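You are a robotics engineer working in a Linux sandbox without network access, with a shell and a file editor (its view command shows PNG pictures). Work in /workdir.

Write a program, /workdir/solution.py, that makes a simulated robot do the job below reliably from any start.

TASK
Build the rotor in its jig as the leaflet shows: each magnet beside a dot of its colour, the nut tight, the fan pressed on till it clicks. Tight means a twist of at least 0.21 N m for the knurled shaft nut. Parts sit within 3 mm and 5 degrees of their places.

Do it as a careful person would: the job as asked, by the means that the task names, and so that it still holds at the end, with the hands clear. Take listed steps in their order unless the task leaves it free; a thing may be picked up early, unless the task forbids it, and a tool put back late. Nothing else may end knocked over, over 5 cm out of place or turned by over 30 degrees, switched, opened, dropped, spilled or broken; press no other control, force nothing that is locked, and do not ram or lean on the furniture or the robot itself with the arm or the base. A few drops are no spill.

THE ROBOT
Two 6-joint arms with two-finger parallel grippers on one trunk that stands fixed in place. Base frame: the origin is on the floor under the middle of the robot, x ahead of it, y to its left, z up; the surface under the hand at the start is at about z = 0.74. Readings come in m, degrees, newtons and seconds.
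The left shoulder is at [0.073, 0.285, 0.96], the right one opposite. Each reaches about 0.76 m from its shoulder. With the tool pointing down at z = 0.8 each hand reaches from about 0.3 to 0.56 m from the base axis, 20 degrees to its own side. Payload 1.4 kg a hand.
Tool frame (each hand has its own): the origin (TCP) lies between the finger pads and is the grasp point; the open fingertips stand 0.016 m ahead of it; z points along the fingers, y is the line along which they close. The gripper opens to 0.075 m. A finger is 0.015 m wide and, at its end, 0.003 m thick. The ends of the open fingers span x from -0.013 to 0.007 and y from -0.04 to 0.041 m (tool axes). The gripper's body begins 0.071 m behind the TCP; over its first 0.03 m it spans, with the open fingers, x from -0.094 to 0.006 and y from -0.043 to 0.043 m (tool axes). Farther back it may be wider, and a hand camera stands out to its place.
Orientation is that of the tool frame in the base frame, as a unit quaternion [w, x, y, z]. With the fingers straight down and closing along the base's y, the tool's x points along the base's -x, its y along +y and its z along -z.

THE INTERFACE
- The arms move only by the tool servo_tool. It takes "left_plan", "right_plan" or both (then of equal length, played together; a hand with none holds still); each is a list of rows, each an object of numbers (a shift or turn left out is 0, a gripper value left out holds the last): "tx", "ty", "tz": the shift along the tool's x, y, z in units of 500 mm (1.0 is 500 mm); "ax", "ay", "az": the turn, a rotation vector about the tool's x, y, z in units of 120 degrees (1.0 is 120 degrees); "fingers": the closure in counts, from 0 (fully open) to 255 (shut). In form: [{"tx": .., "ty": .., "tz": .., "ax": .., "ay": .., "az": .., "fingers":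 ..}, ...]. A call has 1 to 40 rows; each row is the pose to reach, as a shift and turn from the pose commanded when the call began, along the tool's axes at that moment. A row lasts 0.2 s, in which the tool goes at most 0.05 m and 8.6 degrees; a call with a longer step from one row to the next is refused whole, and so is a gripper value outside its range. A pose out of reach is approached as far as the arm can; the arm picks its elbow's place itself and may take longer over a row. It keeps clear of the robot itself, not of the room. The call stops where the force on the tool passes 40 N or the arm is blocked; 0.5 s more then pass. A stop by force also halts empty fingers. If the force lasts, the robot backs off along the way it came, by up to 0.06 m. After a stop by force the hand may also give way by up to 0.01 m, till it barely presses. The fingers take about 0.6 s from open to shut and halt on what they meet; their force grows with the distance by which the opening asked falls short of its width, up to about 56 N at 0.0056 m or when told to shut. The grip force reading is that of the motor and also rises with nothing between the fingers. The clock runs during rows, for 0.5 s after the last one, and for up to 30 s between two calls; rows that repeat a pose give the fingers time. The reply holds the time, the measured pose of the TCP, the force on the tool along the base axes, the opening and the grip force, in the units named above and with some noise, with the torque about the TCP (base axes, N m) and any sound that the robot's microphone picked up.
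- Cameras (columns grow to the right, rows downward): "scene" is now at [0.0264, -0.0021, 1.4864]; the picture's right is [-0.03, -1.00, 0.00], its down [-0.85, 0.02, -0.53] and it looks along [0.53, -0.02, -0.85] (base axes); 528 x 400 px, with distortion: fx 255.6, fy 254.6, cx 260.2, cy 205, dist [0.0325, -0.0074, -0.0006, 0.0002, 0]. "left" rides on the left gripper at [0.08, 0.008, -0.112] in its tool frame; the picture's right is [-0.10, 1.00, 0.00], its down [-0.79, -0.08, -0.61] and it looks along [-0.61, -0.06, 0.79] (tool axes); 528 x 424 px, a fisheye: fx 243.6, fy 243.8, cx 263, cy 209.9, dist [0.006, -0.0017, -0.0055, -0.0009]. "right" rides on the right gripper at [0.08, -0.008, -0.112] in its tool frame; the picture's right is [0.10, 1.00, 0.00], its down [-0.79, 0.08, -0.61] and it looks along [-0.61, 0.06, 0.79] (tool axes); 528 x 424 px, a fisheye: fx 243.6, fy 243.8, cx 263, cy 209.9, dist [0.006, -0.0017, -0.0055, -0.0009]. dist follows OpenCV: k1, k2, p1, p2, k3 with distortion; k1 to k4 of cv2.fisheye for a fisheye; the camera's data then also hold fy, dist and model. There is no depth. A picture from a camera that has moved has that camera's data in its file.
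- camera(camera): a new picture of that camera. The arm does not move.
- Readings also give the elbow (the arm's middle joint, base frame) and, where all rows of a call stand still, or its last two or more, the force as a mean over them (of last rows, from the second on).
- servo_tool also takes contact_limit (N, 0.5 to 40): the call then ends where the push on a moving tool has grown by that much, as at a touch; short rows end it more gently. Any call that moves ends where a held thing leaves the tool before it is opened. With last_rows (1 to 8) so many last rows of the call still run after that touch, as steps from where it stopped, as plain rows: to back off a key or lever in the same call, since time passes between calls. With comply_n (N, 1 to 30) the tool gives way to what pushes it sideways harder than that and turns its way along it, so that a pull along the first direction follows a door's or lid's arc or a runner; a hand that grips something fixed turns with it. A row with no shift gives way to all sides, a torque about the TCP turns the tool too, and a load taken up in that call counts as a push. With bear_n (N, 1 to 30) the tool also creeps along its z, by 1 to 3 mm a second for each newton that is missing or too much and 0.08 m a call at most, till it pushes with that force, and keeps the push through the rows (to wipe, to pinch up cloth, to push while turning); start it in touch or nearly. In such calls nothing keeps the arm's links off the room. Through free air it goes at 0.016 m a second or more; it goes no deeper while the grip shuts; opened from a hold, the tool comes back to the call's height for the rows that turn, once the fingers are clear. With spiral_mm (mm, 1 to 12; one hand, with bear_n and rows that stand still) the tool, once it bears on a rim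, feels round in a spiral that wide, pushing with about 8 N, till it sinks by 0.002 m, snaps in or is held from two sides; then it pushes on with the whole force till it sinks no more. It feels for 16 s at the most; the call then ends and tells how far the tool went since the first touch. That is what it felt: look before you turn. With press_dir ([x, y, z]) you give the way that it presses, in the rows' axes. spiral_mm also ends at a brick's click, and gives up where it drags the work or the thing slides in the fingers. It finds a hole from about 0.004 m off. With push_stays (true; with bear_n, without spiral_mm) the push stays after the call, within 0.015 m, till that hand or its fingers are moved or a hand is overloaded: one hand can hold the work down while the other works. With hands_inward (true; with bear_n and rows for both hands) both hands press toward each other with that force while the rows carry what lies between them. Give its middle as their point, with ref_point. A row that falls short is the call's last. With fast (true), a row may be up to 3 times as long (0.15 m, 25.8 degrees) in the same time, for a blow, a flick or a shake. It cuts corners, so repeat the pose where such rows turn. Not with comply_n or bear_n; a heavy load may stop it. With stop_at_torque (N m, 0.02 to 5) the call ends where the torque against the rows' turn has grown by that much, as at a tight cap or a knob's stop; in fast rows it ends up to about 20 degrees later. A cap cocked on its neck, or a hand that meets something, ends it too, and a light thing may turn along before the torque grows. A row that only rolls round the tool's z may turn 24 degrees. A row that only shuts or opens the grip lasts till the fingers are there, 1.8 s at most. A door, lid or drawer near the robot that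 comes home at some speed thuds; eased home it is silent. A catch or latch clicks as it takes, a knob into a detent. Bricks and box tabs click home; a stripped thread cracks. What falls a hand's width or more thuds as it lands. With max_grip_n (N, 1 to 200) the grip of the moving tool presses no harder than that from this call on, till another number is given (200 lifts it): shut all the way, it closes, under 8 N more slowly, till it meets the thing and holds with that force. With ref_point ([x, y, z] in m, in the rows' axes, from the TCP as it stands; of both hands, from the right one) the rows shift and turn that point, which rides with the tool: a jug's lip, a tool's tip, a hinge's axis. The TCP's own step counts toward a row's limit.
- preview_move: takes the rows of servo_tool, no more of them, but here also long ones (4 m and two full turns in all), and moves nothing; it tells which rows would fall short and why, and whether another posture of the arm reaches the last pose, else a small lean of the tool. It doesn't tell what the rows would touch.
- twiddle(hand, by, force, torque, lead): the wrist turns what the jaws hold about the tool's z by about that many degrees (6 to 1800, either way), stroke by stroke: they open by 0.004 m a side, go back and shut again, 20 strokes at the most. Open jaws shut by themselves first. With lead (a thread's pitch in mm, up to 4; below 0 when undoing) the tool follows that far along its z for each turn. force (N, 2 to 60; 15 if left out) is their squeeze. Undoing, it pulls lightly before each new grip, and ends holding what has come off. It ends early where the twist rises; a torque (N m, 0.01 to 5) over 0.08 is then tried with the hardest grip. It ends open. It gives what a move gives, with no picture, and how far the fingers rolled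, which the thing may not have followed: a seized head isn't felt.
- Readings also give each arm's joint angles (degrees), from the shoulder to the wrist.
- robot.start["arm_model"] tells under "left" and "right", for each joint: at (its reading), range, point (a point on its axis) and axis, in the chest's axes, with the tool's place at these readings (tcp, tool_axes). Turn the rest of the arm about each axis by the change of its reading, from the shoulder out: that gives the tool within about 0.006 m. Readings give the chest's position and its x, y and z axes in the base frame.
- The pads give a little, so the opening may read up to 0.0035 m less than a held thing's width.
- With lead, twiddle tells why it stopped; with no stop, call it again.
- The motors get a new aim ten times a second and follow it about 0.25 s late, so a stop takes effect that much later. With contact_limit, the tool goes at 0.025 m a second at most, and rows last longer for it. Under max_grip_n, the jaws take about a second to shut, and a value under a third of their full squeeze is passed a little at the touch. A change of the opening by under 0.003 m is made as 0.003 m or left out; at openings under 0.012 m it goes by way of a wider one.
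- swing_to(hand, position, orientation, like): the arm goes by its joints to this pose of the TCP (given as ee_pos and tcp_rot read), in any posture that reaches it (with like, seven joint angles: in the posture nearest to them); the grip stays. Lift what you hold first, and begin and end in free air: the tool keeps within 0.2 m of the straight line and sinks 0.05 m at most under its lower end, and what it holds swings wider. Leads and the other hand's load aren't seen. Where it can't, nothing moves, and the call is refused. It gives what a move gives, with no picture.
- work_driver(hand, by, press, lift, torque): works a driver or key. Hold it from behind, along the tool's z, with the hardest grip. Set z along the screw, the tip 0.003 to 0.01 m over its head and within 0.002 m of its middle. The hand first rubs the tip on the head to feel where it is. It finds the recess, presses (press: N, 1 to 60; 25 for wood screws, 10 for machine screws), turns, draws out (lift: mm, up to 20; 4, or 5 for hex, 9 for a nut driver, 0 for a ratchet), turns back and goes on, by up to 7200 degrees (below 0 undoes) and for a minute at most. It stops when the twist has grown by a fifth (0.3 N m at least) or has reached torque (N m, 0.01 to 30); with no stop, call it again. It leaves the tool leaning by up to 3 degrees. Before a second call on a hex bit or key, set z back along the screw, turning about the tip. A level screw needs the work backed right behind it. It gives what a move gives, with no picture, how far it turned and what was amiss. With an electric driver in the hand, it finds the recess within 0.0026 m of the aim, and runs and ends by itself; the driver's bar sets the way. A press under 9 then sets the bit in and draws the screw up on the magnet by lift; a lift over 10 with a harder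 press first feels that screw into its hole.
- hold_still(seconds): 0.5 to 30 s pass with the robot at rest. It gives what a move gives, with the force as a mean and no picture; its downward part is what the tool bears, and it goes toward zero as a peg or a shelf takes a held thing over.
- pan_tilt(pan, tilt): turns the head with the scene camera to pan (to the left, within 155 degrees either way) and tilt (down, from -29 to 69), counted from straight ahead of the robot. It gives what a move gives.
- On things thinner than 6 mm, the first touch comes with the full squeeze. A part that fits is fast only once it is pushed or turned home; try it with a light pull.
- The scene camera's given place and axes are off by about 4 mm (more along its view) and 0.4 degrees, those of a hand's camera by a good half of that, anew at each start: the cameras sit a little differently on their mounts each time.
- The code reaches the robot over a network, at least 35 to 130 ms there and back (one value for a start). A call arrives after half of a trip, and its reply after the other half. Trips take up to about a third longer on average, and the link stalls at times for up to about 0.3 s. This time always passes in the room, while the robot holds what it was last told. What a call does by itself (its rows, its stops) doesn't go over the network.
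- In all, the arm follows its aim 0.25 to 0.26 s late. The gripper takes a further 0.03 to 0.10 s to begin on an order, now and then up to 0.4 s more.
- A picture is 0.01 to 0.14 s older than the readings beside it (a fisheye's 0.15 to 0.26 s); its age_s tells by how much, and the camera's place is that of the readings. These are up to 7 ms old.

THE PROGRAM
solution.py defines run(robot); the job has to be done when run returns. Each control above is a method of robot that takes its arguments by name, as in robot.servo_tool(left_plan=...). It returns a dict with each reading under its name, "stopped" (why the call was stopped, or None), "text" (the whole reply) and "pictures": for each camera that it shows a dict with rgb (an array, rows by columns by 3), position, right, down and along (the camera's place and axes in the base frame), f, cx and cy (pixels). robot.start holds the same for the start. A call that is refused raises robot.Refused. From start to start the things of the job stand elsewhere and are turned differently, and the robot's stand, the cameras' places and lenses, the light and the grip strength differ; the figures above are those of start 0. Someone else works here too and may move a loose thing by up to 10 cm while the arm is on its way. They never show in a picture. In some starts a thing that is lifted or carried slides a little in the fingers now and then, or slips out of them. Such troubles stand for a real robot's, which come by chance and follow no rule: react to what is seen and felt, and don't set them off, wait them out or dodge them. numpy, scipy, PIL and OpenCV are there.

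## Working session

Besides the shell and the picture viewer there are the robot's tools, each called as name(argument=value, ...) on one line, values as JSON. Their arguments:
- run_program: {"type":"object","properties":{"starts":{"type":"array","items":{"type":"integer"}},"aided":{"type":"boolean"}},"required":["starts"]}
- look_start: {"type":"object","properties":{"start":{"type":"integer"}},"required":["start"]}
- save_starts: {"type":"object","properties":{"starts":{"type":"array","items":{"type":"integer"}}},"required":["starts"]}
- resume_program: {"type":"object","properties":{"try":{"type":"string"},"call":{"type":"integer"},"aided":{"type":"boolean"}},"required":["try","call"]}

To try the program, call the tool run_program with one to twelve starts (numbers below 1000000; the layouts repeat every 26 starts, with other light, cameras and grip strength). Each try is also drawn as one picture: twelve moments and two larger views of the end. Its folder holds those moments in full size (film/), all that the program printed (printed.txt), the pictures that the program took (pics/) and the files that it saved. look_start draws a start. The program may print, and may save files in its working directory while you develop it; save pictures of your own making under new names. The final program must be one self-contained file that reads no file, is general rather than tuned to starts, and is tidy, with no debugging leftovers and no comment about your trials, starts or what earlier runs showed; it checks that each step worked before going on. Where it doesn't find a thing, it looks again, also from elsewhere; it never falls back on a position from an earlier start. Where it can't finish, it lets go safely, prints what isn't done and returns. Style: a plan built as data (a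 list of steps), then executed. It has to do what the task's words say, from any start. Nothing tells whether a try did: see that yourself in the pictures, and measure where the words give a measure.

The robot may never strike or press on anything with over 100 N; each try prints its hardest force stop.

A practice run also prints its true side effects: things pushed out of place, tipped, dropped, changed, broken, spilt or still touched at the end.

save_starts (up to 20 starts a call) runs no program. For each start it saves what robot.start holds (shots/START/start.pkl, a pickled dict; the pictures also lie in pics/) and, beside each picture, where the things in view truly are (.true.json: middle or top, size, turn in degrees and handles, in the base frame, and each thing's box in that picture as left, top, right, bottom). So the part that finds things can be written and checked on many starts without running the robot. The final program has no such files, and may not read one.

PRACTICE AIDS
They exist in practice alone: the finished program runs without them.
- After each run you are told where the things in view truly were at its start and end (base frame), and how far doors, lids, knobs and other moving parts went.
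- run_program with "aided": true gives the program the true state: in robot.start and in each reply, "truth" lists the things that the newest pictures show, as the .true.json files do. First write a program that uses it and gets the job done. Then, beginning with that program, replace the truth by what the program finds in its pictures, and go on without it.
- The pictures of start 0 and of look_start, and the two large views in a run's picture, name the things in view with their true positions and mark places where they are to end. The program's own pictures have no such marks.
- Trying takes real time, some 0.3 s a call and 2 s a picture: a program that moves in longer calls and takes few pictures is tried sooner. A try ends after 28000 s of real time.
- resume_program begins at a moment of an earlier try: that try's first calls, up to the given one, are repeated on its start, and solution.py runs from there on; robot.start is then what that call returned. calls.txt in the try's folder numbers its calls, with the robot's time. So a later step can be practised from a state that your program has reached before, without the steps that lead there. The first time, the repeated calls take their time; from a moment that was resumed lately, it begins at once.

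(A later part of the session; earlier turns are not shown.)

```bash
cd /workdir && cat src/a_geom.py src/b_vision.py src/c_world.py
```

```text
import copy
import time
from collections import namedtuple

import cv2
import numpy as np
from scipy.linalg import block_diag
from scipy.optimize import linear_sum_assignment
from scipy.spatial import ConvexHull
from scipy.spatial.transform import Rotation
from scipy.stats import siegelslopes

MM = 0.001
DEG = np.pi / 180
TABLE = 0.74
UP = np.array([0.0, 0.0, 1.0])
HANDS = ("left", "right")


# ---------------------------------------------------------------- poses

def unit(v):
    return v / (np.linalg.norm(v, axis=-1, keepdims=True) + 1e-12)


def wrap(angle):
    return (angle + np.pi) % (2 * np.pi) - np.pi


def turn(vector):
    return Rotation.from_rotvec(vector).as_matrix()


def pose(position, rotation=None):
    out = np.eye(4)
    out[:3, 3] = position
    if rotation is not None:
        out[:3, :3] = rotation
    return out


def upright(x, y, z, yaw=0.0):
    return pose([x, y, z], turn(UP * yaw))


def inverse(T):
    return pose(-T[:3, 3] @ T[:3, :3], T[:3, :3].T)


def carry(T, points):
    return points @ T[:3, :3].T + T[:3, 3]


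def nudged(T, step):
    """T shifted by step[:3] and turned about its own origin by step[3:], in the outer axes."""
    return pose(T[:3, 3] + step[:3], turn(step[3:]) @ T[:3, :3])


def shifted(T, shift):
    out = T.copy()
    out[..., :3, 3] += shift
    return out


def gap(T, goal):
    """The step with which nudged() takes T to goal."""
    return np.r_[goal[:3, 3] - T[:3, 3], Rotation.from_matrix(goal[:3, :3] @ T[:3, :3].T).as_rotvec()]


def swung(T, centre, angle):
    """T turned about the vertical through centre."""
    R = turn(UP * angle)
    return pose(centre + R @ (T[:3, 3] - centre), R @ T[:3, :3])


def yaw_of(T):
    return np.arctan2(T[1, 0] - T[0, 1], T[0, 0] + T[1, 1])


def tilt_of(T):
    return np.arccos(np.clip(T[2, 2], -1, 1))


def pointing(heading, pitch, roll=0.0):
    """Tool axes: the fingers swung up from straight down by pitch, toward heading."""
    return Rotation.from_euler("ZYZ", [heading, np.pi - pitch, roll]).as_matrix()


# ---------------------------------------------------------------- the arms' geometry

SHOULDER = {"left": np.array([0.06, 0.3, 0.96]), "right": np.array([0.06, -0.3, 0.96])}
SIDE = {"left": 1, "right": -1}
SHOULDER_OUT, UPPER_ARM, FOREARM, ELBOW_SET = 0.02, 0.264, 0.245, 0.06
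WRIST, HAND, CRANK = 0.074, 0.1663, 0.044
JOINT_RANGE = DEG * np.array([[-148, 148], [-88, 118], [2, 175], [-88, 88], [2, 178], [-118, 118]])
MOUNT = {"left": pose([0.0795, 0.0078, -0.1117], turn([-0.4962, -0.5476, 1.6017])),
         "right": pose([0.0795, -0.0078, -0.1126], turn([-0.5334, -0.4835, 1.4152]))}


def forward(hand, q):
    """The tool's pose at the joint angles q, with each joint's axis and a point on it."""
    R, p = np.eye(3), SHOULDER[hand]
    links = [((0, 0, 1), (SHOULDER_OUT, 0, 0), 0), ((0, 1, 0), (0, 0, UPPER_ARM), 0),
             ((0, 1, 0), (FOREARM, 0, ELBOW_SET), np.pi / 2), ((0, 1, 0), (WRIST, 0, 0), 0),
             ((0, 0, -1), (0, 0, 0), np.pi / 2), ((1, 0, 0), (HAND, 0, -CRANK), 0)]
    axes, points = [], []
    for angle, (axis, link, zero) in zip(q, links):
        axes.append(R @ axis)
        points.append(p)
        R = R @ cv2.Rodrigues(np.array(axis, float) * (angle - zero))[0]
        p = p + R @ link
    return pose(p, R @ np.array([[0, 0, 1], [0, 1, 0], [-1, 0, 0]])), np.array(axes), np.array(points)


def joints_for(hand, T):
    """The joint angles for a tool pose or an array of them, and by how much the arm could stretch farther."""
    x, y, z, tcp = np.moveaxis(T[..., :3, :], (-1, -2), (0, 1))
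    w = tcp - HAND * z - CRANK * x
    w = [w[i] - SHOULDER[hand][i] for i in range(3)]
    q1 = np.arctan2(w[1], w[0])
    c, s = np.cos(q1), np.sin(q1)
    dip = np.arctan2(-z[2], z[0] * c + z[1] * s)
    q5 = np.pi / 2 - np.arcsin(np.clip(z[1] * c - z[0] * s, -1, 1))
    under = -np.array([np.sin(dip) * c, np.sin(dip) * s, np.cos(dip)])
    out, high = np.hypot(w[0], w[1]) - SHOULDER_OUT - WRIST * np.cos(dip), w[2] + WRIST * np.sin(dip)
    fore, span = np.hypot(FOREARM, ELBOW_SET), np.hypot(out, high)
    bend = np.arccos(np.clip((span ** 2 - UPPER_ARM ** 2 - fore ** 2) / (2 * UPPER_ARM * fore), -1, 1))
    q2 = np.arctan2(out, high) - np.arctan2(fore * np.sin(bend), UPPER_ARM + fore * np.cos(bend))
    q3 = bend + np.arctan2(ELBOW_SET, FOREARM)
    q6 = np.arctan2(-(y * under).sum(0), (x * under).sum(0))
    return np.stack([q1, q2, q3, dip + np.pi / 2 - q2 - q3, q5, q6], -1), UPPER_ARM + fore - span


def ease_of_reach(hand, T):
    """Room to the nearest limit of the arm, in mm of stretch or degrees of a joint."""
    q, slack = joints_for(hand, T)
    return np.minimum(slack / MM, np.minimum(q - JOINT_RANGE[:, 0], JOINT_RANGE[:, 1] - q).min(-1) / DEG)


# ---------------------------------------------------------------- shapes, given in mm

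COLOURS = {
    "table": (42, 80, 60), "plate": (58, 60, 62), "plate side": (24, 28, 28), "brass": (142, 114, 42),
    "brass side": (62, 52, 14), "white": (215, 210, 200), "hole": (14, 14, 12), "ivory": (192, 184, 166),
    "ivory side": (145, 142, 124), "red": (165, 44, 42), "blue": (46, 66, 140), "iron": (88, 90, 96),
    "iron side": (22, 36, 31), "steel": (115, 119, 122), "steel side": (22, 38, 31), "orange": (175, 70, 30),
    "thread": (98, 103, 106), "chrome": (28, 56, 42), "finger": (50, 48, 46), "purple": (90, 70, 92),
    "brass hole": (34, 22, 2),
}
COLOUR_INDEX = {name: i for i, name in enumerate(COLOURS)}


def dotted(a, b, step):
    """Points along the line from a to b, with its direction at each."""
    n = int(np.linalg.norm(b - a) / step + 0.6)
    return np.c_[a + np.outer(np.arange(1, n + 1) / (n + 1), b - a), np.tile(unit(b - a), (n, 1))]


class Drum:
    """An upright cylinder; without a side colour it is a painted disc."""

    def __init__(self, radius, low, high, top, side=None, at=(0, 0), outline=True):
        self.radius, self.low, self.high = radius * MM, low * MM, high * MM
        self.at, self.paint, self.outline = np.array(at) * MM, side is None, outline
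        self.top, self.side = COLOUR_INDEX[top], COLOUR_INDEX[side or top]
        self.middle = np.r_[self.at, (self.low + self.high) / 2]
        self.bound = np.hypot(self.radius, (self.high - self.low) / 2)

    def raised(self, height):
        other = copy.copy(self)
        other.low, other.high, other.middle = self.low + height, self.high + height, self.middle + UP * height
        return other

    def hit(self, eye, rays):
        a, b = (self.low - eye[2]) / (rays[:, 2] + 1e-12), (self.high - eye[2]) / (rays[:, 2] + 1e-12)
        o, flat = eye[:2] - self.at, (rays[:, :2] ** 2).sum(1) + 1e-12
        middle = -(rays[:, :2] @ o) / flat
        square = middle ** 2 - (o @ o - self.radius ** 2) / flat
        half = np.sqrt(np.maximum(square, 0))
        near = np.maximum(np.minimum(a, b), middle - half)
        met = (square > 0) & (near > 0) & (near < np.minimum(np.maximum(a, b), middle + half))
        return np.where(met, near, np.inf), np.where(b > middle - half, np.where(b < a, self.top, self.side), self.side)

    def edges(self, eye, step):
        a = np.linspace(0, 2 * np.pi, max(8, int(2 * np.pi * self.radius / step)), endpoint=False)
        rim = self.at + self.radius * np.c_[np.cos(a), np.sin(a)]
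        found = [np.c_[rim, 0 * a + z, -np.sin(a), np.cos(a), 0 * a]
                 for z in ([self.high] if self.paint else [self.low, self.high])]
        if not self.paint:
            o = eye[:2] - self.at
            spread = np.arccos(min(1.0, self.radius / np.linalg.norm(o)))
            for angle in np.arctan2(o[1], o[0]) + np.array([spread, -spread]):
                xy = self.at + self.radius * np.array([np.cos(angle), np.sin(angle)])
                found.append(dotted(np.r_[xy, self.low], np.r_[xy, self.high], step))
        return np.vstack(found)

    def distance(self, points):
        out = np.linalg.norm(points[:, :2] - self.at, axis=1) - self.radius
        over = np.maximum(self.low - points[:, 2], points[:, 2] - self.high)
        return np.hypot(np.maximum(out, 0), np.maximum(over, 0)) + np.minimum(np.maximum(out, over), 0)


class Block:
    """The convex body between two quadrangles; without a side colour it is a painted patch."""

    def __init__(self, corners, top, side=None, outline=True):
        self.corners, self.paint, self.outline = np.array(corners) * MM, side is None, outline
        planes = ConvexHull(self.corners).equations
        self.planes = planes[np.unique(planes.round(6) + 0.0, axis=0, return_index=True)[1]]
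        self.colour = np.where(self.planes[:, 2] > 0.9, COLOUR_INDEX[top], COLOUR_INDEX[side or top])
        self.middle = self.corners.mean(0)
        self.bound = np.linalg.norm(self.corners - self.middle, axis=1).max()

    def raised(self, height):
        other = copy.copy(self)
        other.corners, other.middle = self.corners + UP * height, self.middle + UP * height
        other.planes = np.c_[self.planes[:, :3], self.planes[:, 3] - self.planes[:, 2] * height]
        return other

    def hit(self, eye, rays):
        slope = rays @ self.planes[:, :3].T + 1e-12
        t = -(self.planes[:, :3] @ eye + self.planes[:, 3]) / slope
        entering = np.where(slope < 0, t, -np.inf)
        near = entering.max(1)
        met = (near > 0) & (near < np.where(slope > 0, t, np.inf).min(1))
        return np.where(met, near, np.inf), self.colour[entering.argmax(1)]

    def edges(self, eye, step):
        pairs = [(4 + i, 4 + (i + 1) % 4) for i in range(4)]
        if not self.paint:
            pairs += [(i, (i + 1) % 4) for i in range(4)] + [(i, i + 4) for i in range(4)]
        return np.vstack([dotted(self.corners[a], self.corners[b], step) for a, b in pairs])

    def distance(self, points):
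        return (points @ self.planes[:, :3].T + self.planes[:, 3]).max(1)


def box(half, low, high, top, side=None, at=(0, 0), yaw=0.0, outline=True):
    plan = np.array([(1, 1), (-1, 1), (-1, -1), (1, -1)]) * half @ turn(UP * yaw)[:2, :2].T + at
    return Block([(*xy, z) for z in (low, high) for xy in plan], top, side, outline)


def disc(radius, z, colour, at=(0, 0)):
    return Drum(radius, z, z + 0.02, colour, at=at)


def patch(half, z, colour, at, yaw=0.0):
    return box(half, z, z + 0.04, colour, at=at, yaw=yaw)


def polar(radius, angle):
    return radius * np.array([np.cos(angle), np.sin(angle)])


# ---------------------------------------------------------------- the things; a white mark lies on a thing's -x

KEYED, MAGNETS = ("shaft", "core"), ("red", "blue")
SLOT_RADIUS, DOT_RADIUS = 20.7, 12.6
SLOTS = [np.pi + k * np.pi / 3 for k in range(6)]
POCKETS = [(x, y) for y in (-24, 24) for x in (-47, 0, 47)]
POCKET_FLOOR = 5 * MM


def slot_shape(slot, colour):
    return patch((2.85, 8.55), 32 if colour == "hole" else 32.05, colour, polar(SLOT_RADIUS, SLOTS[slot]), SLOTS[slot])


def core_shapes(dots):
    """The core's body, its six slots, their dots, its bore and its mark."""
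    return [Drum(28, 0, 32, "iron", "iron side"), *(slot_shape(slot, "hole") for slot in range(6)),
            *(disc(3.5, 32, colour, polar(DOT_RADIUS, angle)) for angle, colour in zip(SLOTS, dots)),
            disc(6.4, 32, "hole"), patch((1.7, 4), 32, "white", (-7.3, 0))]


def finger_shapes(side):
    """A finger whose pad lies in y = 0, as slices of (z, front x, back x, thickness)."""
    slices = [(15.6, 5.9, -3.7, 2.8), (7.5, 6.5, -12, 4), (-4.5, 7, -20.7, 5.2), (-18.5, 7.6, -29.3, 8.4),
              (-32.5, 8.2, -46, 14), (-46.5, 8.8, -64, 19), (-60, 10, -94, 27)]
    rings = [[(front, 0, z), (front, side * thick, z), (back, side * thick * 0.6, z), (back, 0, z)]
             for z, front, back, thick in slices]
    return [Block(rings[i + 1] + rings[i], "finger", "finger", outline=i < 4) for i in range(len(rings) - 1)]


SHAPES = {
    "jig": [box((49.8, 60), 0, 10.6, "plate", "plate side"), Drum(21.5, 10.6, 37.5, "brass", "brass side"),
            disc(6.2, 37.5, "brass hole"), patch((7.8, 2.2), 37.5, "white", (-13.2, 0)),
            patch((4.75, 40.7), 10.6, "white", (-37.1, 0))],
    "stand": [box((35, 35), 0, 6.5, "ivory", "ivory side"), Drum(15.7, 6.5, 28, "ivory", "ivory side"),
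              disc(6.5, 28, "hole")],
    "holder": [box((72, 42), 0, 4.5, "ivory", "ivory side")]
    + [box((11, 5.5), 4.5, 15, "ivory", "ivory side", at, outline=False) for at in POCKETS],
    "shaft": [Drum(26.7, 32, 36.5, "brass", "brass side"), Drum(6, 0, 32, "chrome", "chrome", outline=False),
              Drum(6, 36.5, 73, "brass", "brass", outline=False), Drum(6, 73, 96, "thread", "thread"),
              Drum(4.8, 96, 114, "thread", "chrome"), patch((9.8, 2.05), 36.5, "white", (-16.6, 0))],
    "core": core_shapes(["red", "blue"] * 3),
    "red": [box((2.5, 8), 0.3, 31.7, "red", "red")],
    "blue": [box((2.5, 8), 0.3, 31.7, "blue", "blue")],
    "ring": [Drum(27, 0, 3.7, "brass", "brass side"), Drum(14, 3.7, 13, "brass", "brass side"), disc(6.6, 13, "brass hole")],
    "nut": [Drum(14, 0, 12, "steel", "steel side"), disc(6.2, 12, "hole")],
    "fan": [Drum(27, 0, 15, "orange", "orange")],
    "rotor": [],
    "leaflet": [Block([(x + lean, y, z) for lean, z in ((-8, 0), (145, 255))
                       for x, y in ((0, -210), (0, 210), (10, 210), (10, -210))], "white", "white", outline=False)],
}
FINGERS = {side: finger_shapes(side) for side in (1, -1)}
PALM = [box((54, 46), -95, -55, "finger", "finger", (-42, 0), outline=False),
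        Drum(32, -220, -95, "finger", "finger", (-44, 0), outline=False)]
CAMERA_ARM = [box((14, 21), -136, -106, "finger", "finger", (86, 0)), box((44, 9), -128, -114, "finger", "finger", (32, 0))]


# ---------------------------------------------------------------- pictures

def features(rgb):
    """Log brightness and two log colour ratios, whose steps don't depend on gain or cast."""
    mix = np.float32([[0.25, 1, 0.4], [0.35, -1, 0.4], [0.15, 0, -0.8]])
    return np.log(np.asarray(rgb, np.float32) + 14) @ mix


PALETTE = features(list(COLOURS.values()))
HEED = np.array([{"red": (0.15, 1, 0.5), "blue": (0.15, 0.25, 1)}.get(name, (1, 1, 1)) for name in COLOURS])
GAMMA = 1.9


class Picture:
    def __init__(self, data):
        self.rgb = np.asarray(data["rgb"], np.float32)
        self.f, self.scale = data["f"], np.array([data["f"], data.get("fy", data["f"])])
        self.centre, self.dist = np.array([data["cx"], data["cy"]]), np.array(data["dist"], float)
        self.fisheye = data["model"] == "fisheye"
        axes = np.array([data["right"], data["down"], data["along"]], float).T
        self.told = pose(data["position"], Rotation.from_matrix(axes).as_matrix())

    def pixels(self, v):
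        """Where directions, given in the camera's axes, fall in the picture."""
        k, x, y, z = self.dist, v[..., 0], v[..., 1], v[..., 2]
        if self.fisheye:
            r = np.hypot(x, y) + 1e-12
            t = np.arctan2(r, z)
            t2 = np.minimum(t * t, 1.5)
            s = t * (1 + t2 * (k[0] + t2 * (k[1] + t2 * (k[2] + t2 * k[3])))) / r
< truncated lines 341-400 >
...(a.reshape(3, -1) for a in cast(scene, eye, np.vstack(beside)))
        step = PALETTE[colour[2]] - PALETTE[colour[0]]
        heed = np.minimum(HEED[colour[0]], HEED[colour[2]])
        shown = (depth[1] > distance - 1.2 * MM) & (depth.min(0) > distance - 12 * MM)
        shaded = (e[:, 2] < TABLE + 1.5 * MM) & (heed[:, 0] == 1)
        keep = shown & ~shaded & (np.linalg.norm(step * heed, axis=1) > 0.2)
        heed[:, 0] = np.minimum(heed[:, 0], np.clip(2.2 - 3 * np.linalg.norm(step[:, 1:], axis=1), 0.2, 1))
        self.point, self.body, self.step, self.heed = e[keep, :3], e[keep, 6].astype(int), step[keep], heed[keep]
        self.ray, self.normal, self.distance = ray[keep], normal[keep], distance[keep]
        self.outward = (owner[0, keep] == self.body) * 1.0 - (owner[2, keep] == self.body)

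    def likeness(self, change):
        """How well rows of colour changes resemble each point's expected step; where hues differ, shade hardly counts."""
        step, change = self.step * self.heed, change * self.heed[:, None]
        size = np.linalg.norm(step, axis=1)[:, None]
        way = (step / size)[:, None]
        along = (change * way).sum(-1)
        return np.clip((along - 0.7 * np.linalg.norm(change - along[..., None] * way, axis=-1)) / size, 0, None)

    def measure(self, reach):
        """For each point the offset in pixels to the best edge within reach, and that edge's quality."""
        s = np.arange(-reach - 2, reach + 2.01, 0.5)
        rays = self.ray[:, None] + self.normal[:, None] * (s / self.picture.f)[:, None]
        rgb = self.picture.sample(rays @ self.camera[:3, :3])
        F = features(rgb)
        like = self.likeness(F[:, 4:] - F[:, :-4])
        peak = (like[:, 1:-1] >= like[:, :-2]) & (like[:, 1:-1] > like[:, 2:])
        merit = peak * np.minimum(like[:, 1:-1], 0.6) * np.exp(-0.5 * (s[3:-3] / reach) ** 2)
        row, at = np.arange(len(rgb))[:, None], merit.argmax(1)[:, None] + 3
        light = rgb ** GAMMA
        level = (light * unit(light[row, at + 3] - light[row, at - 3])).sum(-1)
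        slope, window = np.gradient(level, axis=1), np.arange(-2, 3)
        at = np.clip(at - 2 + slope[row, at + window].argmax(1)[:, None], 2, len(s) - 3)
        weight = np.maximum(slope[row, at + window] - 0.3 * slope[row, at], 0) + 1e-6
        return (weight * s[at + window]).sum(1) / weight.sum(1), merit.max(1)

    def scores(self, moves, blur):
        """The mean likeness of the outline after each of several rigid moves in the room."""
        image = cv2.GaussianBlur(features(self.picture.rgb), (0, 0), blur)
        across = self.normal * (self.distance * (0.4 + 1.1 * blur) / self.picture.f)[:, None]
        out = []
        for chunk in np.array_split(moves, len(moves) // 500 + 1):
            M = inverse(self.camera) @ chunk
            a, b = (self.picture.sample(np.tensordot(p, M[:, :3, :3], (1, 2)) + M[:, :3, 3], image)
                    for p in (self.point - across, self.point + across))
            out.append(np.minimum(self.likeness(b - a), 0.4).mean(0))
        return np.concatenate(out) / 0.4

    def lever(self, centre):
        """Pixels by which the points move across their edges per step of a body turning about centre."""
        return np.c_[self.normal, np.cross(self.point - centre, self.normal)] * (self.picture.f / self.distance)[:, None]


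# ---------------------------------------------------------------- what is known about the room

def spread(x, y, z, tip_x, tip_y, yaw):
    """Standard deviations of a pose, given in mm and degrees."""
    return np.r_[np.array([x, y, z]) * MM, np.array([tip_x, tip_y, yaw]) * DEG]


PLAY = DEG * np.array([0.14, 0.14, 0.17, 0.22, 0.22, 0.22])
BLOOM = 0.3   # pixels by which a body may look larger or smaller in a picture
CREEP = spread(0.05, 0.05, 0, 0, 0, 0.1)
FAIR_SHARE, GOOD_SHARE = 0.33, 0.47


class Thing:
    """A rigid thing, whose pose is counted from the base or from the hand that holds it."""

    def __init__(self, kind, states):
        self.kind, self.shapes, self.states = kind, SHAPES[kind], states
        self.base, self.hand = np.eye(4), None


class World:
    """A Kalman filter over the errors of the joints and cameras and over the poses of all things."""

    def __init__(self):
        self.mean, self.cover, self.things, self.spare = np.zeros(0), np.zeros((0, 0)), [], []
        self.offset = {hand: self.allot([2 * DEG] * 6) for hand in HANDS}
        self.sag = {hand: self.allot([0, 3 * DEG, 3 * DEG, 3 * DEG, 0, 0] + np.full(6, 1e-4)) for hand in HANDS}
        self.play = {hand: self.allot(PLAY) for hand in HANDS}
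        self.mount = {hand: self.allot(spread(2, 1.5, 2.5, 0.2, 0.2, 0.2)) for hand in HANDS}
        self.head = self.allot(spread(3, 3, 4, 0.4, 0.4, 0.4))
        self.joints, self.width = {}, {}

    def allot(self, sigma):
        first = len(self.mean)
        self.mean = np.r_[self.mean, np.zeros(6)]
        self.cover = np.pad(self.cover, (0, 6))
        self.cover[first:, first:] = np.diag(np.square(sigma))
        return slice(first, first + 6)

    def add(self, kind, T, sigma):
        thing = Thing(kind, self.spare.pop() if self.spare else self.allot(sigma))
        self.things.append(thing)
        self.put(thing, T, sigma)
        return thing

    def remove(self, thing):
        """Give up a thing; the next one to be added gets its states."""
        self.things.remove(thing)
        self.spare.append(thing.states)

    def put(self, thing, T, sigma, hand=None, about=None):
        """Forget where a thing was: it is now at T, and rides with hand if one is named."""
        thing.hand, thing.base = hand, inverse(self.tool(hand)) @ T if hand else T
        self.mean[thing.states], self.cover[thing.states], self.cover[:, thing.states] = 0, 0, 0
        self.doubt(thing, sigma, about)

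    def doubt(self, thing, sigma, about=None):
        """Allow for an unknown move of a thing, along and about the axes of the pose about."""
        if about is not None and thing.hand:
            about = inverse(self.tool(thing.hand)) @ about
        about = pose(thing.base[:3, 3]) if about is None else about
        root = np.kron(np.eye(2), about[:3, :3])
        root[:3, 3:] = np.cross(about[:3, :3].T, thing.base[:3, 3] - about[:3, 3]).T
        self.cover[thing.states, thing.states] += root * np.square(sigma) @ root.T

    def loosen(self, states, sigma):
        self.cover[states, states] += np.diag(np.square(sigma))

    def note(self, hand, reading):
        """Take in a new reading of the tool's pose; the play of a joint is forgotten as it turns."""
        q = joints_for(hand, reading)[0]
        travel = np.abs(q - self.joints.get(hand, q))
        kept = np.exp(-(travel + 0.3 * travel.mean()) / (8 * DEG))
        play = self.play[hand]
        self.mean[play] *= kept
        self.cover[play] *= kept[:, None]
        self.cover[:, play] *= kept
        self.loosen(play, PLAY * np.sqrt(1 - kept ** 2))
        self.joints[hand] = q

    def slope(self, hand, q):
        """How the true joint angles exceed the read ones, per unit of each state."""
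        T, axes, points = forward(hand, q)
        weight = np.cross(carry(T, np.array([-0.044, 0, -0.11])) - points, -UP)
        out = np.zeros((6, len(self.mean)))
        out[:, self.offset[hand]] = out[:, self.play[hand]] = np.eye(6)
        out[:, self.sag[hand]] = np.diag((weight * axes).sum(1))
        return out

    def reading_for(self, hand, T):
        """The pose that the arm reads when its tool truly is at T."""
        q = joints_for(hand, T)[0]
        return forward(hand, q - self.slope(hand, q) @ self.mean)[0]

    def place(self, hand, base, states, x):
        """The pose of something at the states x, and its steps per unit of each state."""
        T, J, axes = base if states is None else nudged(base, x[states]), np.zeros((6, len(x))), np.eye(3)
        if hand:
            slope = self.slope(hand, self.joints[hand])
            tool, joint_axes, points = forward(hand, self.joints[hand] + slope @ x)
            T, axes = tool @ T, tool[:3, :3]
            J = np.c_[np.cross(joint_axes, T[:3, 3] - points), joint_axes].T @ slope
        if states is not None:
            J[:, states] = np.kron(np.eye(2), axes)
        return T, J

    def tool(self, hand):
        return self.place(hand, np.eye(4), None, self.mean)[0]

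    def pose(self, thing):
        return self.place(thing.hand, thing.base, thing.states, self.mean)[0]

    def camera(self, name, picture, x):
        if name == "scene":
            return self.place(None, picture.told, self.head, x)
        return self.place(name, MOUNT[name], self.mount[name], x)

    def bodies(self, x):
        """Shapes, pose and steps of all things, and then of each hand's two fingers and palm."""
        out = [(thing.shapes, *self.place(thing.hand, thing.base, thing.states, x)) for thing in self.things]
        for hand in HANDS:
            for shapes, side in ((FINGERS[1], 1), (FINGERS[-1], -1), (PALM, 0)):
                out.append((shapes, *self.place(hand, pose([0, side * self.width[hand] / 2, 0]), None, x)))
        return out

    def scene(self, *but):
        left_out = [self.things.index(thing) for thing in but]
        return [body[:2] for k, body in enumerate(self.bodies(self.mean)) if k not in left_out]

    def standing(self, *but):
        return [(thing.shapes, thing.base) for thing in self.things if not thing.hand and thing not in but]

    def view(self, name, picture):
        return View(picture, self.camera(name, picture, self.mean)[0])

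    def outline(self, name, picture, chosen, x):
        """The outline of the chosen bodies, and the pixels by which it moves per unit of each state."""
        bodies, (camera, steps) = self.bodies(x), self.camera(name, picture, x)
        outline = Outline([body[:2] for body in bodies], picture, camera, chosen)
        J = -outline.lever(camera[:3, 3]) @ steps
        for k in chosen:
            mine = outline.body == k
            J[mine] += outline.lever(bodies[k][1][:3, 3])[mine] @ bodies[k][2]
        return outline, J

    def search(self, name, picture, chosen, x, cover):
        """Draw likely states at random, ever nearer the best so far, till the outline lies on edges."""
        outline, J = self.outline(name, picture, chosen, x)
        if len(J) < 12:
            return x
        values, vectors = np.linalg.eigh(cover)
        root = vectors * np.sqrt(np.maximum(values, 0))
        values, ways = np.linalg.eigh((J @ root).T @ (J @ root) / len(J))
        root, pixels = root @ ways[:, :-7:-1], np.sqrt(np.maximum(values[:-7:-1], 1e-12))
        width, random = 1.3 * pixels, np.random.default_rng(0)
        bodies, (camera, steps) = self.bodies(x), self.camera(name, picture, x)
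        centre, own = bodies[chosen[0]][1][:3, 3], bodies[chosen[0]][2] * (len(chosen) == 1)
        relative = own - np.r_[steps[:3] + np.cross(steps[3:].T, centre - camera[:3, 3]).T, steps[3:]]
        best = np.zeros((1, 6))
        while width[0] > 1.2:
            draws = np.repeat(best, 3000 // len(best) if width[0] > 6 else 600 // len(best), 0)
            draws[1:] += random.normal(size=draws[1:].shape) * width / pixels
            step = draws @ (relative @ root).T
            pivot = camera[:3, 3] if len(chosen) > 1 else centre
            moves = np.tile(np.eye(4), (len(step), 1, 1))
            moves[:, :3, :3] = turn(step[:, 3:])
            moves[:, :3, 3] = step[:, :3] + np.cross(step[:, 3:], pivot - centre) + pivot - moves[:, :3, :3] @ pivot
            score = outline.scores(moves, np.clip(width[0] / 5, 0.8, 3)) - 0.002 * (draws ** 2).sum(1)
            best, width = draws[np.argsort(-score)[:6]], np.minimum(width, width[0] / 3.5)
        return x + root @ best[0]

    def refine(self, name, picture, chosen, x, reaches):
        """Fit the states, and each body's bloom, to the edges near the outline.

        Gives the states, their covariance and the share of each body's outline that was met."""
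        size, blooms = len(x), len(chosen)
        prior = block_diag(np.linalg.inv(self.cover), np.eye(blooms) / BLOOM ** 2)
        for reach in reaches:
            outline, J = self.outline(name, picture, chosen, x)
            if not len(J):
                return self.mean, self.cover, {}
            offset, quality = outline.measure(reach)
            J = np.c_[J, outline.outward[:, None] * (outline.body[:, None] == chosen)]
            count = np.bincount(outline.body)[outline.body]
            trust, step = (quality > 0.15) / (0.3 + count / 150), np.zeros(size + blooms)
            for scale in (1.0, 0.5, 0.25, 0.25):
                weight = trust / (1 + ((offset - J @ step) / (scale * reach)) ** 2)
                info = prior + J.T @ (J * weight[:, None])
                step = np.linalg.solve(info, J.T @ (weight * offset) + prior[:, :size] @ (self.mean - x))
            x = x + step[:size]
        met = (quality > 0.15) & (np.abs(offset - J @ step) < 0.9)
        shares = {k: met[outline.body == k].mean() for k in chosen if (outline.body == k).sum() >= 10}
        return x, np.linalg.inv(info)[:size, :size], shares

    def observe(self, name, picture, fingers=False):
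        """Learn from a picture. Gives, for each thing in view, the share of its outline that was met."""
        if name != "scene":
            self.note(name, picture.told @ inverse(MOUNT[name]))
        for thing in self.things:
            self.loosen(thing.states, CREEP)
        eye = self.camera(name, picture, self.mean)[0][:3, 3]
        near = [k for k, thing in enumerate(self.things) if thing.kind != "leaflet"
                and np.linalg.norm(self.pose(thing)[:3, 3] - eye) < (1.5 if name == "scene" else 0.5)]
        steady = sorted((k for k in near if not self.things[k].hand), key=lambda k: self.things[k].kind != "jig")
        x = self.search(name, picture, steady, self.mean, self.cover) if len(steady) > 1 else self.mean
        for k in near:
            own = np.zeros_like(self.cover)
            states = self.things[k].states
            own[states, states] = self.cover[states, states]
            if np.trace(own[states, states][:3, :3]) > (0.8 * MM) ** 2 or self.things[k].hand:
                x = self.search(name, picture, [k], x, own)
        if fingers:
            first = len(self.things) + 3 * HANDS.index(name)
            near += [first, first + 1]
        x, cover, shares = self.refine(name, picture, near, x, (8, 5, 3, 2) if fingers else (4, 3, 2))
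        good = [k for k in shares if shares[k] > FAIR_SHARE]
        if len(good) < len(shares):
            x, cover, _ = self.refine(name, picture, good, x, (2,))
        self.mean, self.cover = x, (cover + cover.T) / 2
        for thing in self.things:
            thing.base, self.mean[thing.states] = nudged(thing.base, x[thing.states]), 0
        return {self.things[k]: share for k, share in shares.items() if k < len(self.things)}
```

```bash
cd /workdir && cat src/d_find.py src/e_arm.py
```

```text
# ---------------------------------------------------------------- finding things in a picture

def lying(foot, height, tip, roll=0):
    """The pose of a toppled part whose foot points along x, from mm and degrees."""
    return pose(np.array([foot, 0, height]) * MM, Rotation.from_euler("YZ", [-tip, roll], degrees=True).as_matrix())


BENCH = np.array([[0.22, -0.58], [0.92, 0.58]])
STANDING, FLAT, ON_EDGE, ON_RIM = np.eye(4), lying(16, 2.5, 90), lying(16, 8, 90, 90), lying(16, 28, 90)
ON_TIP, ON_STUB = lying(55, 35.9, 106), lying(48, 4.8, 57)
HALF_TURN, FULL_TURN = DEG * np.arange(-90, 90, 15), DEG * np.arange(-180, 180, 15)
Look = namedtuple("Look", "shapes lie yaws", defaults=[STANDING, [0]])
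LOOKS = {   # the ways in which a thing may stand or lie
    **{kind: [Look(SHAPES[kind])] for kind in ("jig", "stand", "fan", "ring", "nut")},
    **{colour: [Look(SHAPES[colour], lie, HALF_TURN) for lie in (STANDING, FLAT, ON_EDGE)] for colour in MAGNETS},
    "shaft": [Look(SHAPES["shaft"][:-1]), *(Look(SHAPES["shaft"][:-1], lie, FULL_TURN) for lie in (ON_TIP, ON_STUB))],
    "core": [Look([Drum(28, 0, 32, "iron", "iron side"), disc(24, 32, "plate"), disc(17, 32.1, "iron"), disc(6.4, 32.2, "hole")]),
             Look([Drum(28, 0, 32, "iron side", "iron side"), Drum(27.8, 0.1, 31.9, "iron", "iron", (0.4, 0), outline=False),
                   Drum(17, 32, 32.1, "plate side", outline=False)], ON_RIM, FULL_TURN)],
    "holder": [Look(SHAPES["holder"] + [box((8, 2.5), 15, 37, "purple", "purple", at, outline=False) for at in POCKETS],
                    yaws=DEG * np.arange(-174, 1, 6))],
}
Fit = namedtuple("Fit", "likeness pose shapes")
NO_FIT = Fit(0.0, None, None)


class View:
    """A picture from a known place, with the spot on the bench that lies behind each pixel."""

    def __init__(self, picture, camera):
        self.picture, self.camera, self.eye = picture, camera, camera[:3, 3]
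        uv = np.dstack(np.meshgrid(*map(np.arange, picture.rgb.shape[1::-1])))
        self.rays = (picture.directions(uv) @ camera[:3, :3].T).reshape(picture.rgb.shape)
        self.ground = self.level(self.rays, TABLE)
        self.bench = ((self.ground > BENCH[0]) & (self.ground < BENCH[1])).all(-1) & picture.holds(uv)
        self.colours = features(picture.rgb)
        green = self.bench & (self.colours[..., 1] < -0.25)
        self.colours -= np.median(self.colours[green], axis=0) if green.any() else PALETTE[0]

    def level(self, rays, z):
        return self.eye[:2] + rays[..., :2] * (z - self.eye[2]) / np.minimum(rays[..., 2:], -1e-6)

    def pixel(self, points):
        return self.picture.pixels((points - self.eye) @ self.camera[:3, :3])

    def window(self, shapes, T, margin):
        """The rows and columns that hold a body."""
        corners = np.array([s.middle + s.bound * way for s in shapes for way in np.r_[np.eye(3), -np.eye(3)]])
        uv = self.pixel(carry(T, corners))
        low, high = np.maximum(uv.min(0) - margin, 0).astype(int), np.maximum(uv.max(0) + margin + 1, 0).astype(int)
        return slice(low[1], high[1]), slice(low[0], high[0])

    def render(self, scene, window):
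        """The colours, less the bench's, and the owners that a scene would give in a window."""
        rays = self.rays[window]
        _, colour, owner = cast(scene, self.eye, rays.reshape(-1, 3))
        return (PALETTE - PALETTE[0])[colour].reshape(rays.shape), owner.reshape(rays.shape[:2])

    def blank(self, scene):
        """Paint over what is already explained."""
        hidden = self.render(scene, np.s_[:, :])[1] >= 0
        self.colours[(cv2.dilate(hidden.astype(np.uint8), np.ones((3, 3))) > 0) | ~self.bench] = 0

    def keep(self, colour):
        """Paint over all but what has the hue of a colour."""
        own, heed = PALETTE[COLOUR_INDEX[colour]] - PALETTE[0], HEED[COLOUR_INDEX[colour]] * [0, 1, 1]
        alike = np.linalg.norm((self.colours - own) * heed, axis=-1, keepdims=True) < 0.45 * np.linalg.norm(own * heed)
        self.colours = alike * own.astype(np.float32)

    def leaflet(self):
        """The leaflet's pose, from the lower edge of the largest bright patch."""
        bright = (self.bench & (self.colours[..., 0] > 0.45)).astype(np.uint8)
        _, labels, stats, _ = cv2.connectedComponentsWithStats(bright)
        sheet = labels == 1 + stats[1:, cv2.CC_STAT_AREA].argmax()
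        columns = np.flatnonzero(sheet.any(0))
        x, y = self.ground[len(sheet) - 1 - sheet[::-1, columns].argmax(0), columns].T
        slope, start = siegelslopes(x, y)
        ends = y[np.abs(start + slope * y - x) < 10 * MM]
        middle = (ends.min() + ends.max()) / 2
        return upright(start + slope * middle, middle, TABLE, -np.arctan(slope))

    def patches(self):
        """Middle and half size, in pixels, of each patch that isn't of the bench's colour."""
        odd = self.bench & (np.linalg.norm(cv2.blur(self.colours, (2, 2)) * [0.7, 1, 0.7], axis=-1) > 0.33)
        joined = cv2.morphologyEx(odd.astype(np.uint8), cv2.MORPH_CLOSE, np.ones((3, 3)))
        _, _, stats, _ = cv2.connectedComponentsWithStats(joined)
        return [(s[:2] + s[2:4] // 2, s[2:4] // 2) for s in stats[1:] if s[4] >= 12]

    def match(self, shapes, T, reach):
        """Slide the looks of a body over the picture; gives the best fit."""
        rows, columns = self.window(shapes, T, 3)
        template, owner = self.render([(shapes, T)], (rows, columns))
        if not (owner >= 0).any():
            return Fit(0.0, T, shapes)
        template = cv2.GaussianBlur(template, (0, 0), 0.8)
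        mask = cv2.dilate((owner >= 0).astype(np.float32), np.ones((5, 5)))
        padded = np.pad(self.colours, ((reach[1],) * 2, (reach[0],) * 2, (0, 0)))
        area = padded[rows.start:, columns.start:][:len(mask) + 2 * reach[1], :mask.shape[1] + 2 * reach[0]]
        own = (template ** 2).sum()
        energy = cv2.matchTemplate((area ** 2).sum(-1), mask, cv2.TM_CCORR)
        likeness = 2 * cv2.matchTemplate(area, template, cv2.TM_CCORR) / (own + energy)
        _, best, _, at = cv2.minMaxLoc(likeness)
        middle = carry(T, shapes[0].middle)
        ray = self.picture.directions(self.pixel(middle) + at - reach)[0] @ self.camera[:3, :3].T
        return Fit(best, shifted(T, np.r_[self.level(ray, middle[2]) - middle[:2], 0]), shapes)

    def find(self, looks):
        """The best fit of each of several kinds of thing, given with their looks; no two are in the same place."""
        kinds, places, fits = list(looks), [], []
        for (u, v), half in self.patches():
            for kind in kinds:
                fit = max((self.match(look.shapes, upright(*self.ground[v, u], TABLE, yaw) @ look.lie, half + 6)
                           for look in looks[kind] for yaw in look.yaws), key=lambda fit: fit.likeness)
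                at = self.pixel(carry(fit.pose, fit.shapes[0].middle))
                place = next((i for i, other in enumerate(places) if np.linalg.norm(at - other) < 7), len(places))
                places[place:place + 1] = [at]
                fits.append((kind, place, fit))
        table = {(kind, place): fit for kind, place, fit in sorted(fits, key=lambda entry: entry[2].likeness)}
        worth = [[table.get((kind, place), NO_FIT).likeness for place in range(len(places) + len(kinds))] for kind in kinds]
        return {kind: table.get((kind, place), NO_FIT) for kind, place in zip(kinds, linear_sum_assignment(worth, True)[1])}

    def choose(self, scenes, window):
        """For each of several scenes, how badly it explains the pixels on which they differ."""
        looks = np.array([cv2.GaussianBlur(self.render(scene, window)[0], (0, 0), 0.7) for scene in scenes])
        differ = looks.std(0).sum(-1) > 0.02
        error = self.colours[window][differ] - looks[:, differ]
        error -= np.median(error, axis=(0, 1))
        return np.minimum((error ** 2).sum(-1), 1.5).sum(1)

    def tints(self, points):
        """How much redder and how much bluer than the bench each point looks."""
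        return self.picture.sample(((points - self.eye) @ self.camera[:3, :3])[None], self.colours)[0, :, 1:] * [1, -1]


# ---------------------------------------------------------------- driving the arms

OPEN = 75 * MM
FRICTION = DEG * np.array([0.04, 0.28, 0.13, 0.5, 0.45, 0.37])
STIFFNESS = np.array([400, 400, 400, 14, 14, 14])
WEIGHT = {"shaft": 1.6, "core": 3.8, "ring": 0.9, "nut": 0.4}
MOST_BIAS = spread(4, 4, 4, 1, 1, 1)


class Trouble(Exception):
    """A step didn't go as it should."""


class Rig:
    """The robot, with its latest readings and what has been learnt from them."""

    def __init__(self, robot):
        self.robot, self.world, self.state, self.snapped = robot, World(), {}, False
        self.take(robot.start)
        self.arms = {hand: Arm(self, hand) for hand in HANDS}

    def take(self, reply):
        self.state.update(reply)
        self.snapped |= any(line.startswith("heard") and ("snap" in line or "click" in line)
                            for line in reply.get("text", "").splitlines())
        for hand in HANDS:
            self.world.note(hand, self.reading(hand))
            self.world.width[hand] = self.state[hand + "_width"]

    def reading(self, hand):
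        w, x, y, z = self.state[hand + "_tcp_rot"]
        return pose(self.state[hand + "_ee_pos"], Rotation.from_quat([x, y, z, w]).as_matrix())

    def call(self, control, **arguments):
        try:
            reply = getattr(self.robot, control)(**arguments)
        except self.robot.Refused as refusal:
            raise Trouble(f"{control} was refused: {refusal}") from None
        self.take(reply)
        return reply

    def picture(self, camera):
        time.sleep(0.5)
        return Picture(self.call("camera", camera=camera)["pictures"][camera])


class Arm:
    """Poses given to an arm are true ones; only its aim is counted as the readings are."""

    def __init__(self, rig, hand):
        self.rig, self.world, self.hand = rig, rig.world, hand
        self.aim, self.aim_known, self.bias = rig.reading(hand), False, np.zeros(6)
        self.held, self.held_width = None, 0.0

    @property
    def tool(self):
        return self.world.tool(self.hand)

    @property
    def width(self):
        return self.world.width[self.hand]

    def send(self, aims, width=None, **options):
        """Play a list of aims, in steps and calls as long as servo_tool takes them."""
        steps = []
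        for last, aim in zip([self.aim] + aims, aims):
            steps += along(last, aim, 45 * MM, 8 * DEG)
        for part in np.array_split(steps, len(steps) // 20 + 1):
            rows = []
            for step in inverse(self.aim) @ part:
                values = np.r_[step[:3, 3] / 0.5, Rotation.from_matrix(step[:3, :3]).as_rotvec() / (120 * DEG)]
                rows.append(dict(zip(("tx", "ty", "tz", "ax", "ay", "az"), values.tolist())))
                if width is not None:
                    rows[-1]["fingers"] = int(np.clip(round(255 * (1 - width / OPEN)), 0, 255))
            stopped = self.rig.call("servo_tool", **{self.hand + "_plan": rows}, **options)["stopped"]
            self.aim = part[-1]
            if stopped:
                for arm in self.rig.arms.values():
                    arm.aim, arm.aim_known = self.rig.reading(arm.hand), False
            if self.held and self.width < 0.6 * self.held_width:
                lost, self.held = self.held, None
                self.world.put(lost, upright(*self.world.pose(lost)[:2, 3], TABLE), spread(15, 15, 0.1, 0.1, 0.1, 3))
                raise Trouble(f"the {lost.kind} slipped out of the fingers")
            if stopped:
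                raise Trouble(stopped)

    def grip(self, width, force=200):
        self.send([self.aim], width, max_grip_n=force)

    def shut_on(self, grip, what):
        self.grip(0, grip.force)
        if not -3.5 * MM < self.width - grip.width < 0.4 * MM:
            raise Trouble(f"the grip missed the {what}")

    def find_aim(self):
        """After a stop the robot's own aim is not known: set it anew, where the arm stands."""
        if not self.aim_known:
            self.aim, self.aim_known = self.rig.reading(self.hand), True
            self.rig.call("swing_to", hand=self.hand, position=self.aim[:3, 3].tolist(),
                          orientation=self.rig.state[self.hand + "_tcp_rot"],
                          like=self.rig.state[self.hand + "_joint angles"])

    def aim_for(self, q, way, push):
        """The aim that brings joints, moving that way, to q: they stop short, and give under a load or a push."""
        T, axes, points = forward(self.hand, q)
        weight = (WEIGHT.get(self.held.kind, 0) if self.held else 0) - push
        sag = weight * (np.cross(T[:3, 3] - points, UP) * axes).sum(1) / STIFFNESS
        slack = FRICTION * np.tanh(np.cbrt(4 * way / FRICTION))
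        return nudged(forward(self.hand, q + sag + slack)[0], self.bias)

    def follow(self, goals, rest=2, push=0.0):
        """Take the tool through the goals, pushing down with a force at each, and rest for some rows."""
        self.find_aim()
        joints = [self.world.joints[self.hand]] * 3
        joints += [joints_for(self.hand, self.world.reading_for(self.hand, goal))[0] for goal in goals]
        aims = [self.aim_for(q, q - before, force)
                for before, q, force in zip(joints, joints[3:], np.broadcast_to(push, len(goals)))]
        self.send(aims + aims[-1:] * rest)

    def line(self, goal, step=12 * MM):
        self.follow(along(self.tool, goal, step, 5 * DEG))

    def travel(self, goal):
        """Go through free air, round whatever stands in the way."""
        points = np.vstack([finger_cloud(self.width), BODY_CLOUD])
        if self.held:
            points = np.vstack([points, carry(self.held.base, cloud(self.held.shapes, 8 * MM))])
        self.bias *= np.exp(-np.linalg.norm(gap(self.tool, goal)[:3]) / 0.3)
        for corner in route(self.hand, self.tool, goal, points, self.world.standing()):
            self.follow(between(self.hand, self.tool, corner, 35 * MM, 7 * DEG), rest=0)

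    def settle(self, goal, point, within, tries=8):
        """Bring the tool to goal, so that a point given in its axes is within (across, up, tilt) of its place."""
        for attempt in range(tries):
            miss, twist = carry(goal, point) - carry(self.tool, point), gap(self.tool, goal)[3:]
            off = np.array([np.linalg.norm(miss[:2]), abs(miss[2]), np.linalg.norm(twist)])
            if (off < np.multiply(within, 1 + 0.1 * attempt)).all():
                return
            self.line(goal)
            if np.linalg.norm(gap(self.tool, goal)[:3]) > 6 * MM and np.linalg.norm(self.rig.state[self.hand + "_force"]) > 12:
                raise Trouble("something is in the hand's way")
            self.bias = np.clip(self.bias + 0.3 * gap(self.tool, goal), -MOST_BIAS, MOST_BIAS)

    def bear(self, rotation, pushes, shift=0.0):
        """Press down with the fingertips where they stand, with one force after the other, or drag them along."""
        there = pose(carry(self.tool, TIP) - rotation @ TIP, rotation)
        self.follow([shifted(there, shift * share) for share in np.linspace(0, 1, len(pushes))], push=pushes)
```

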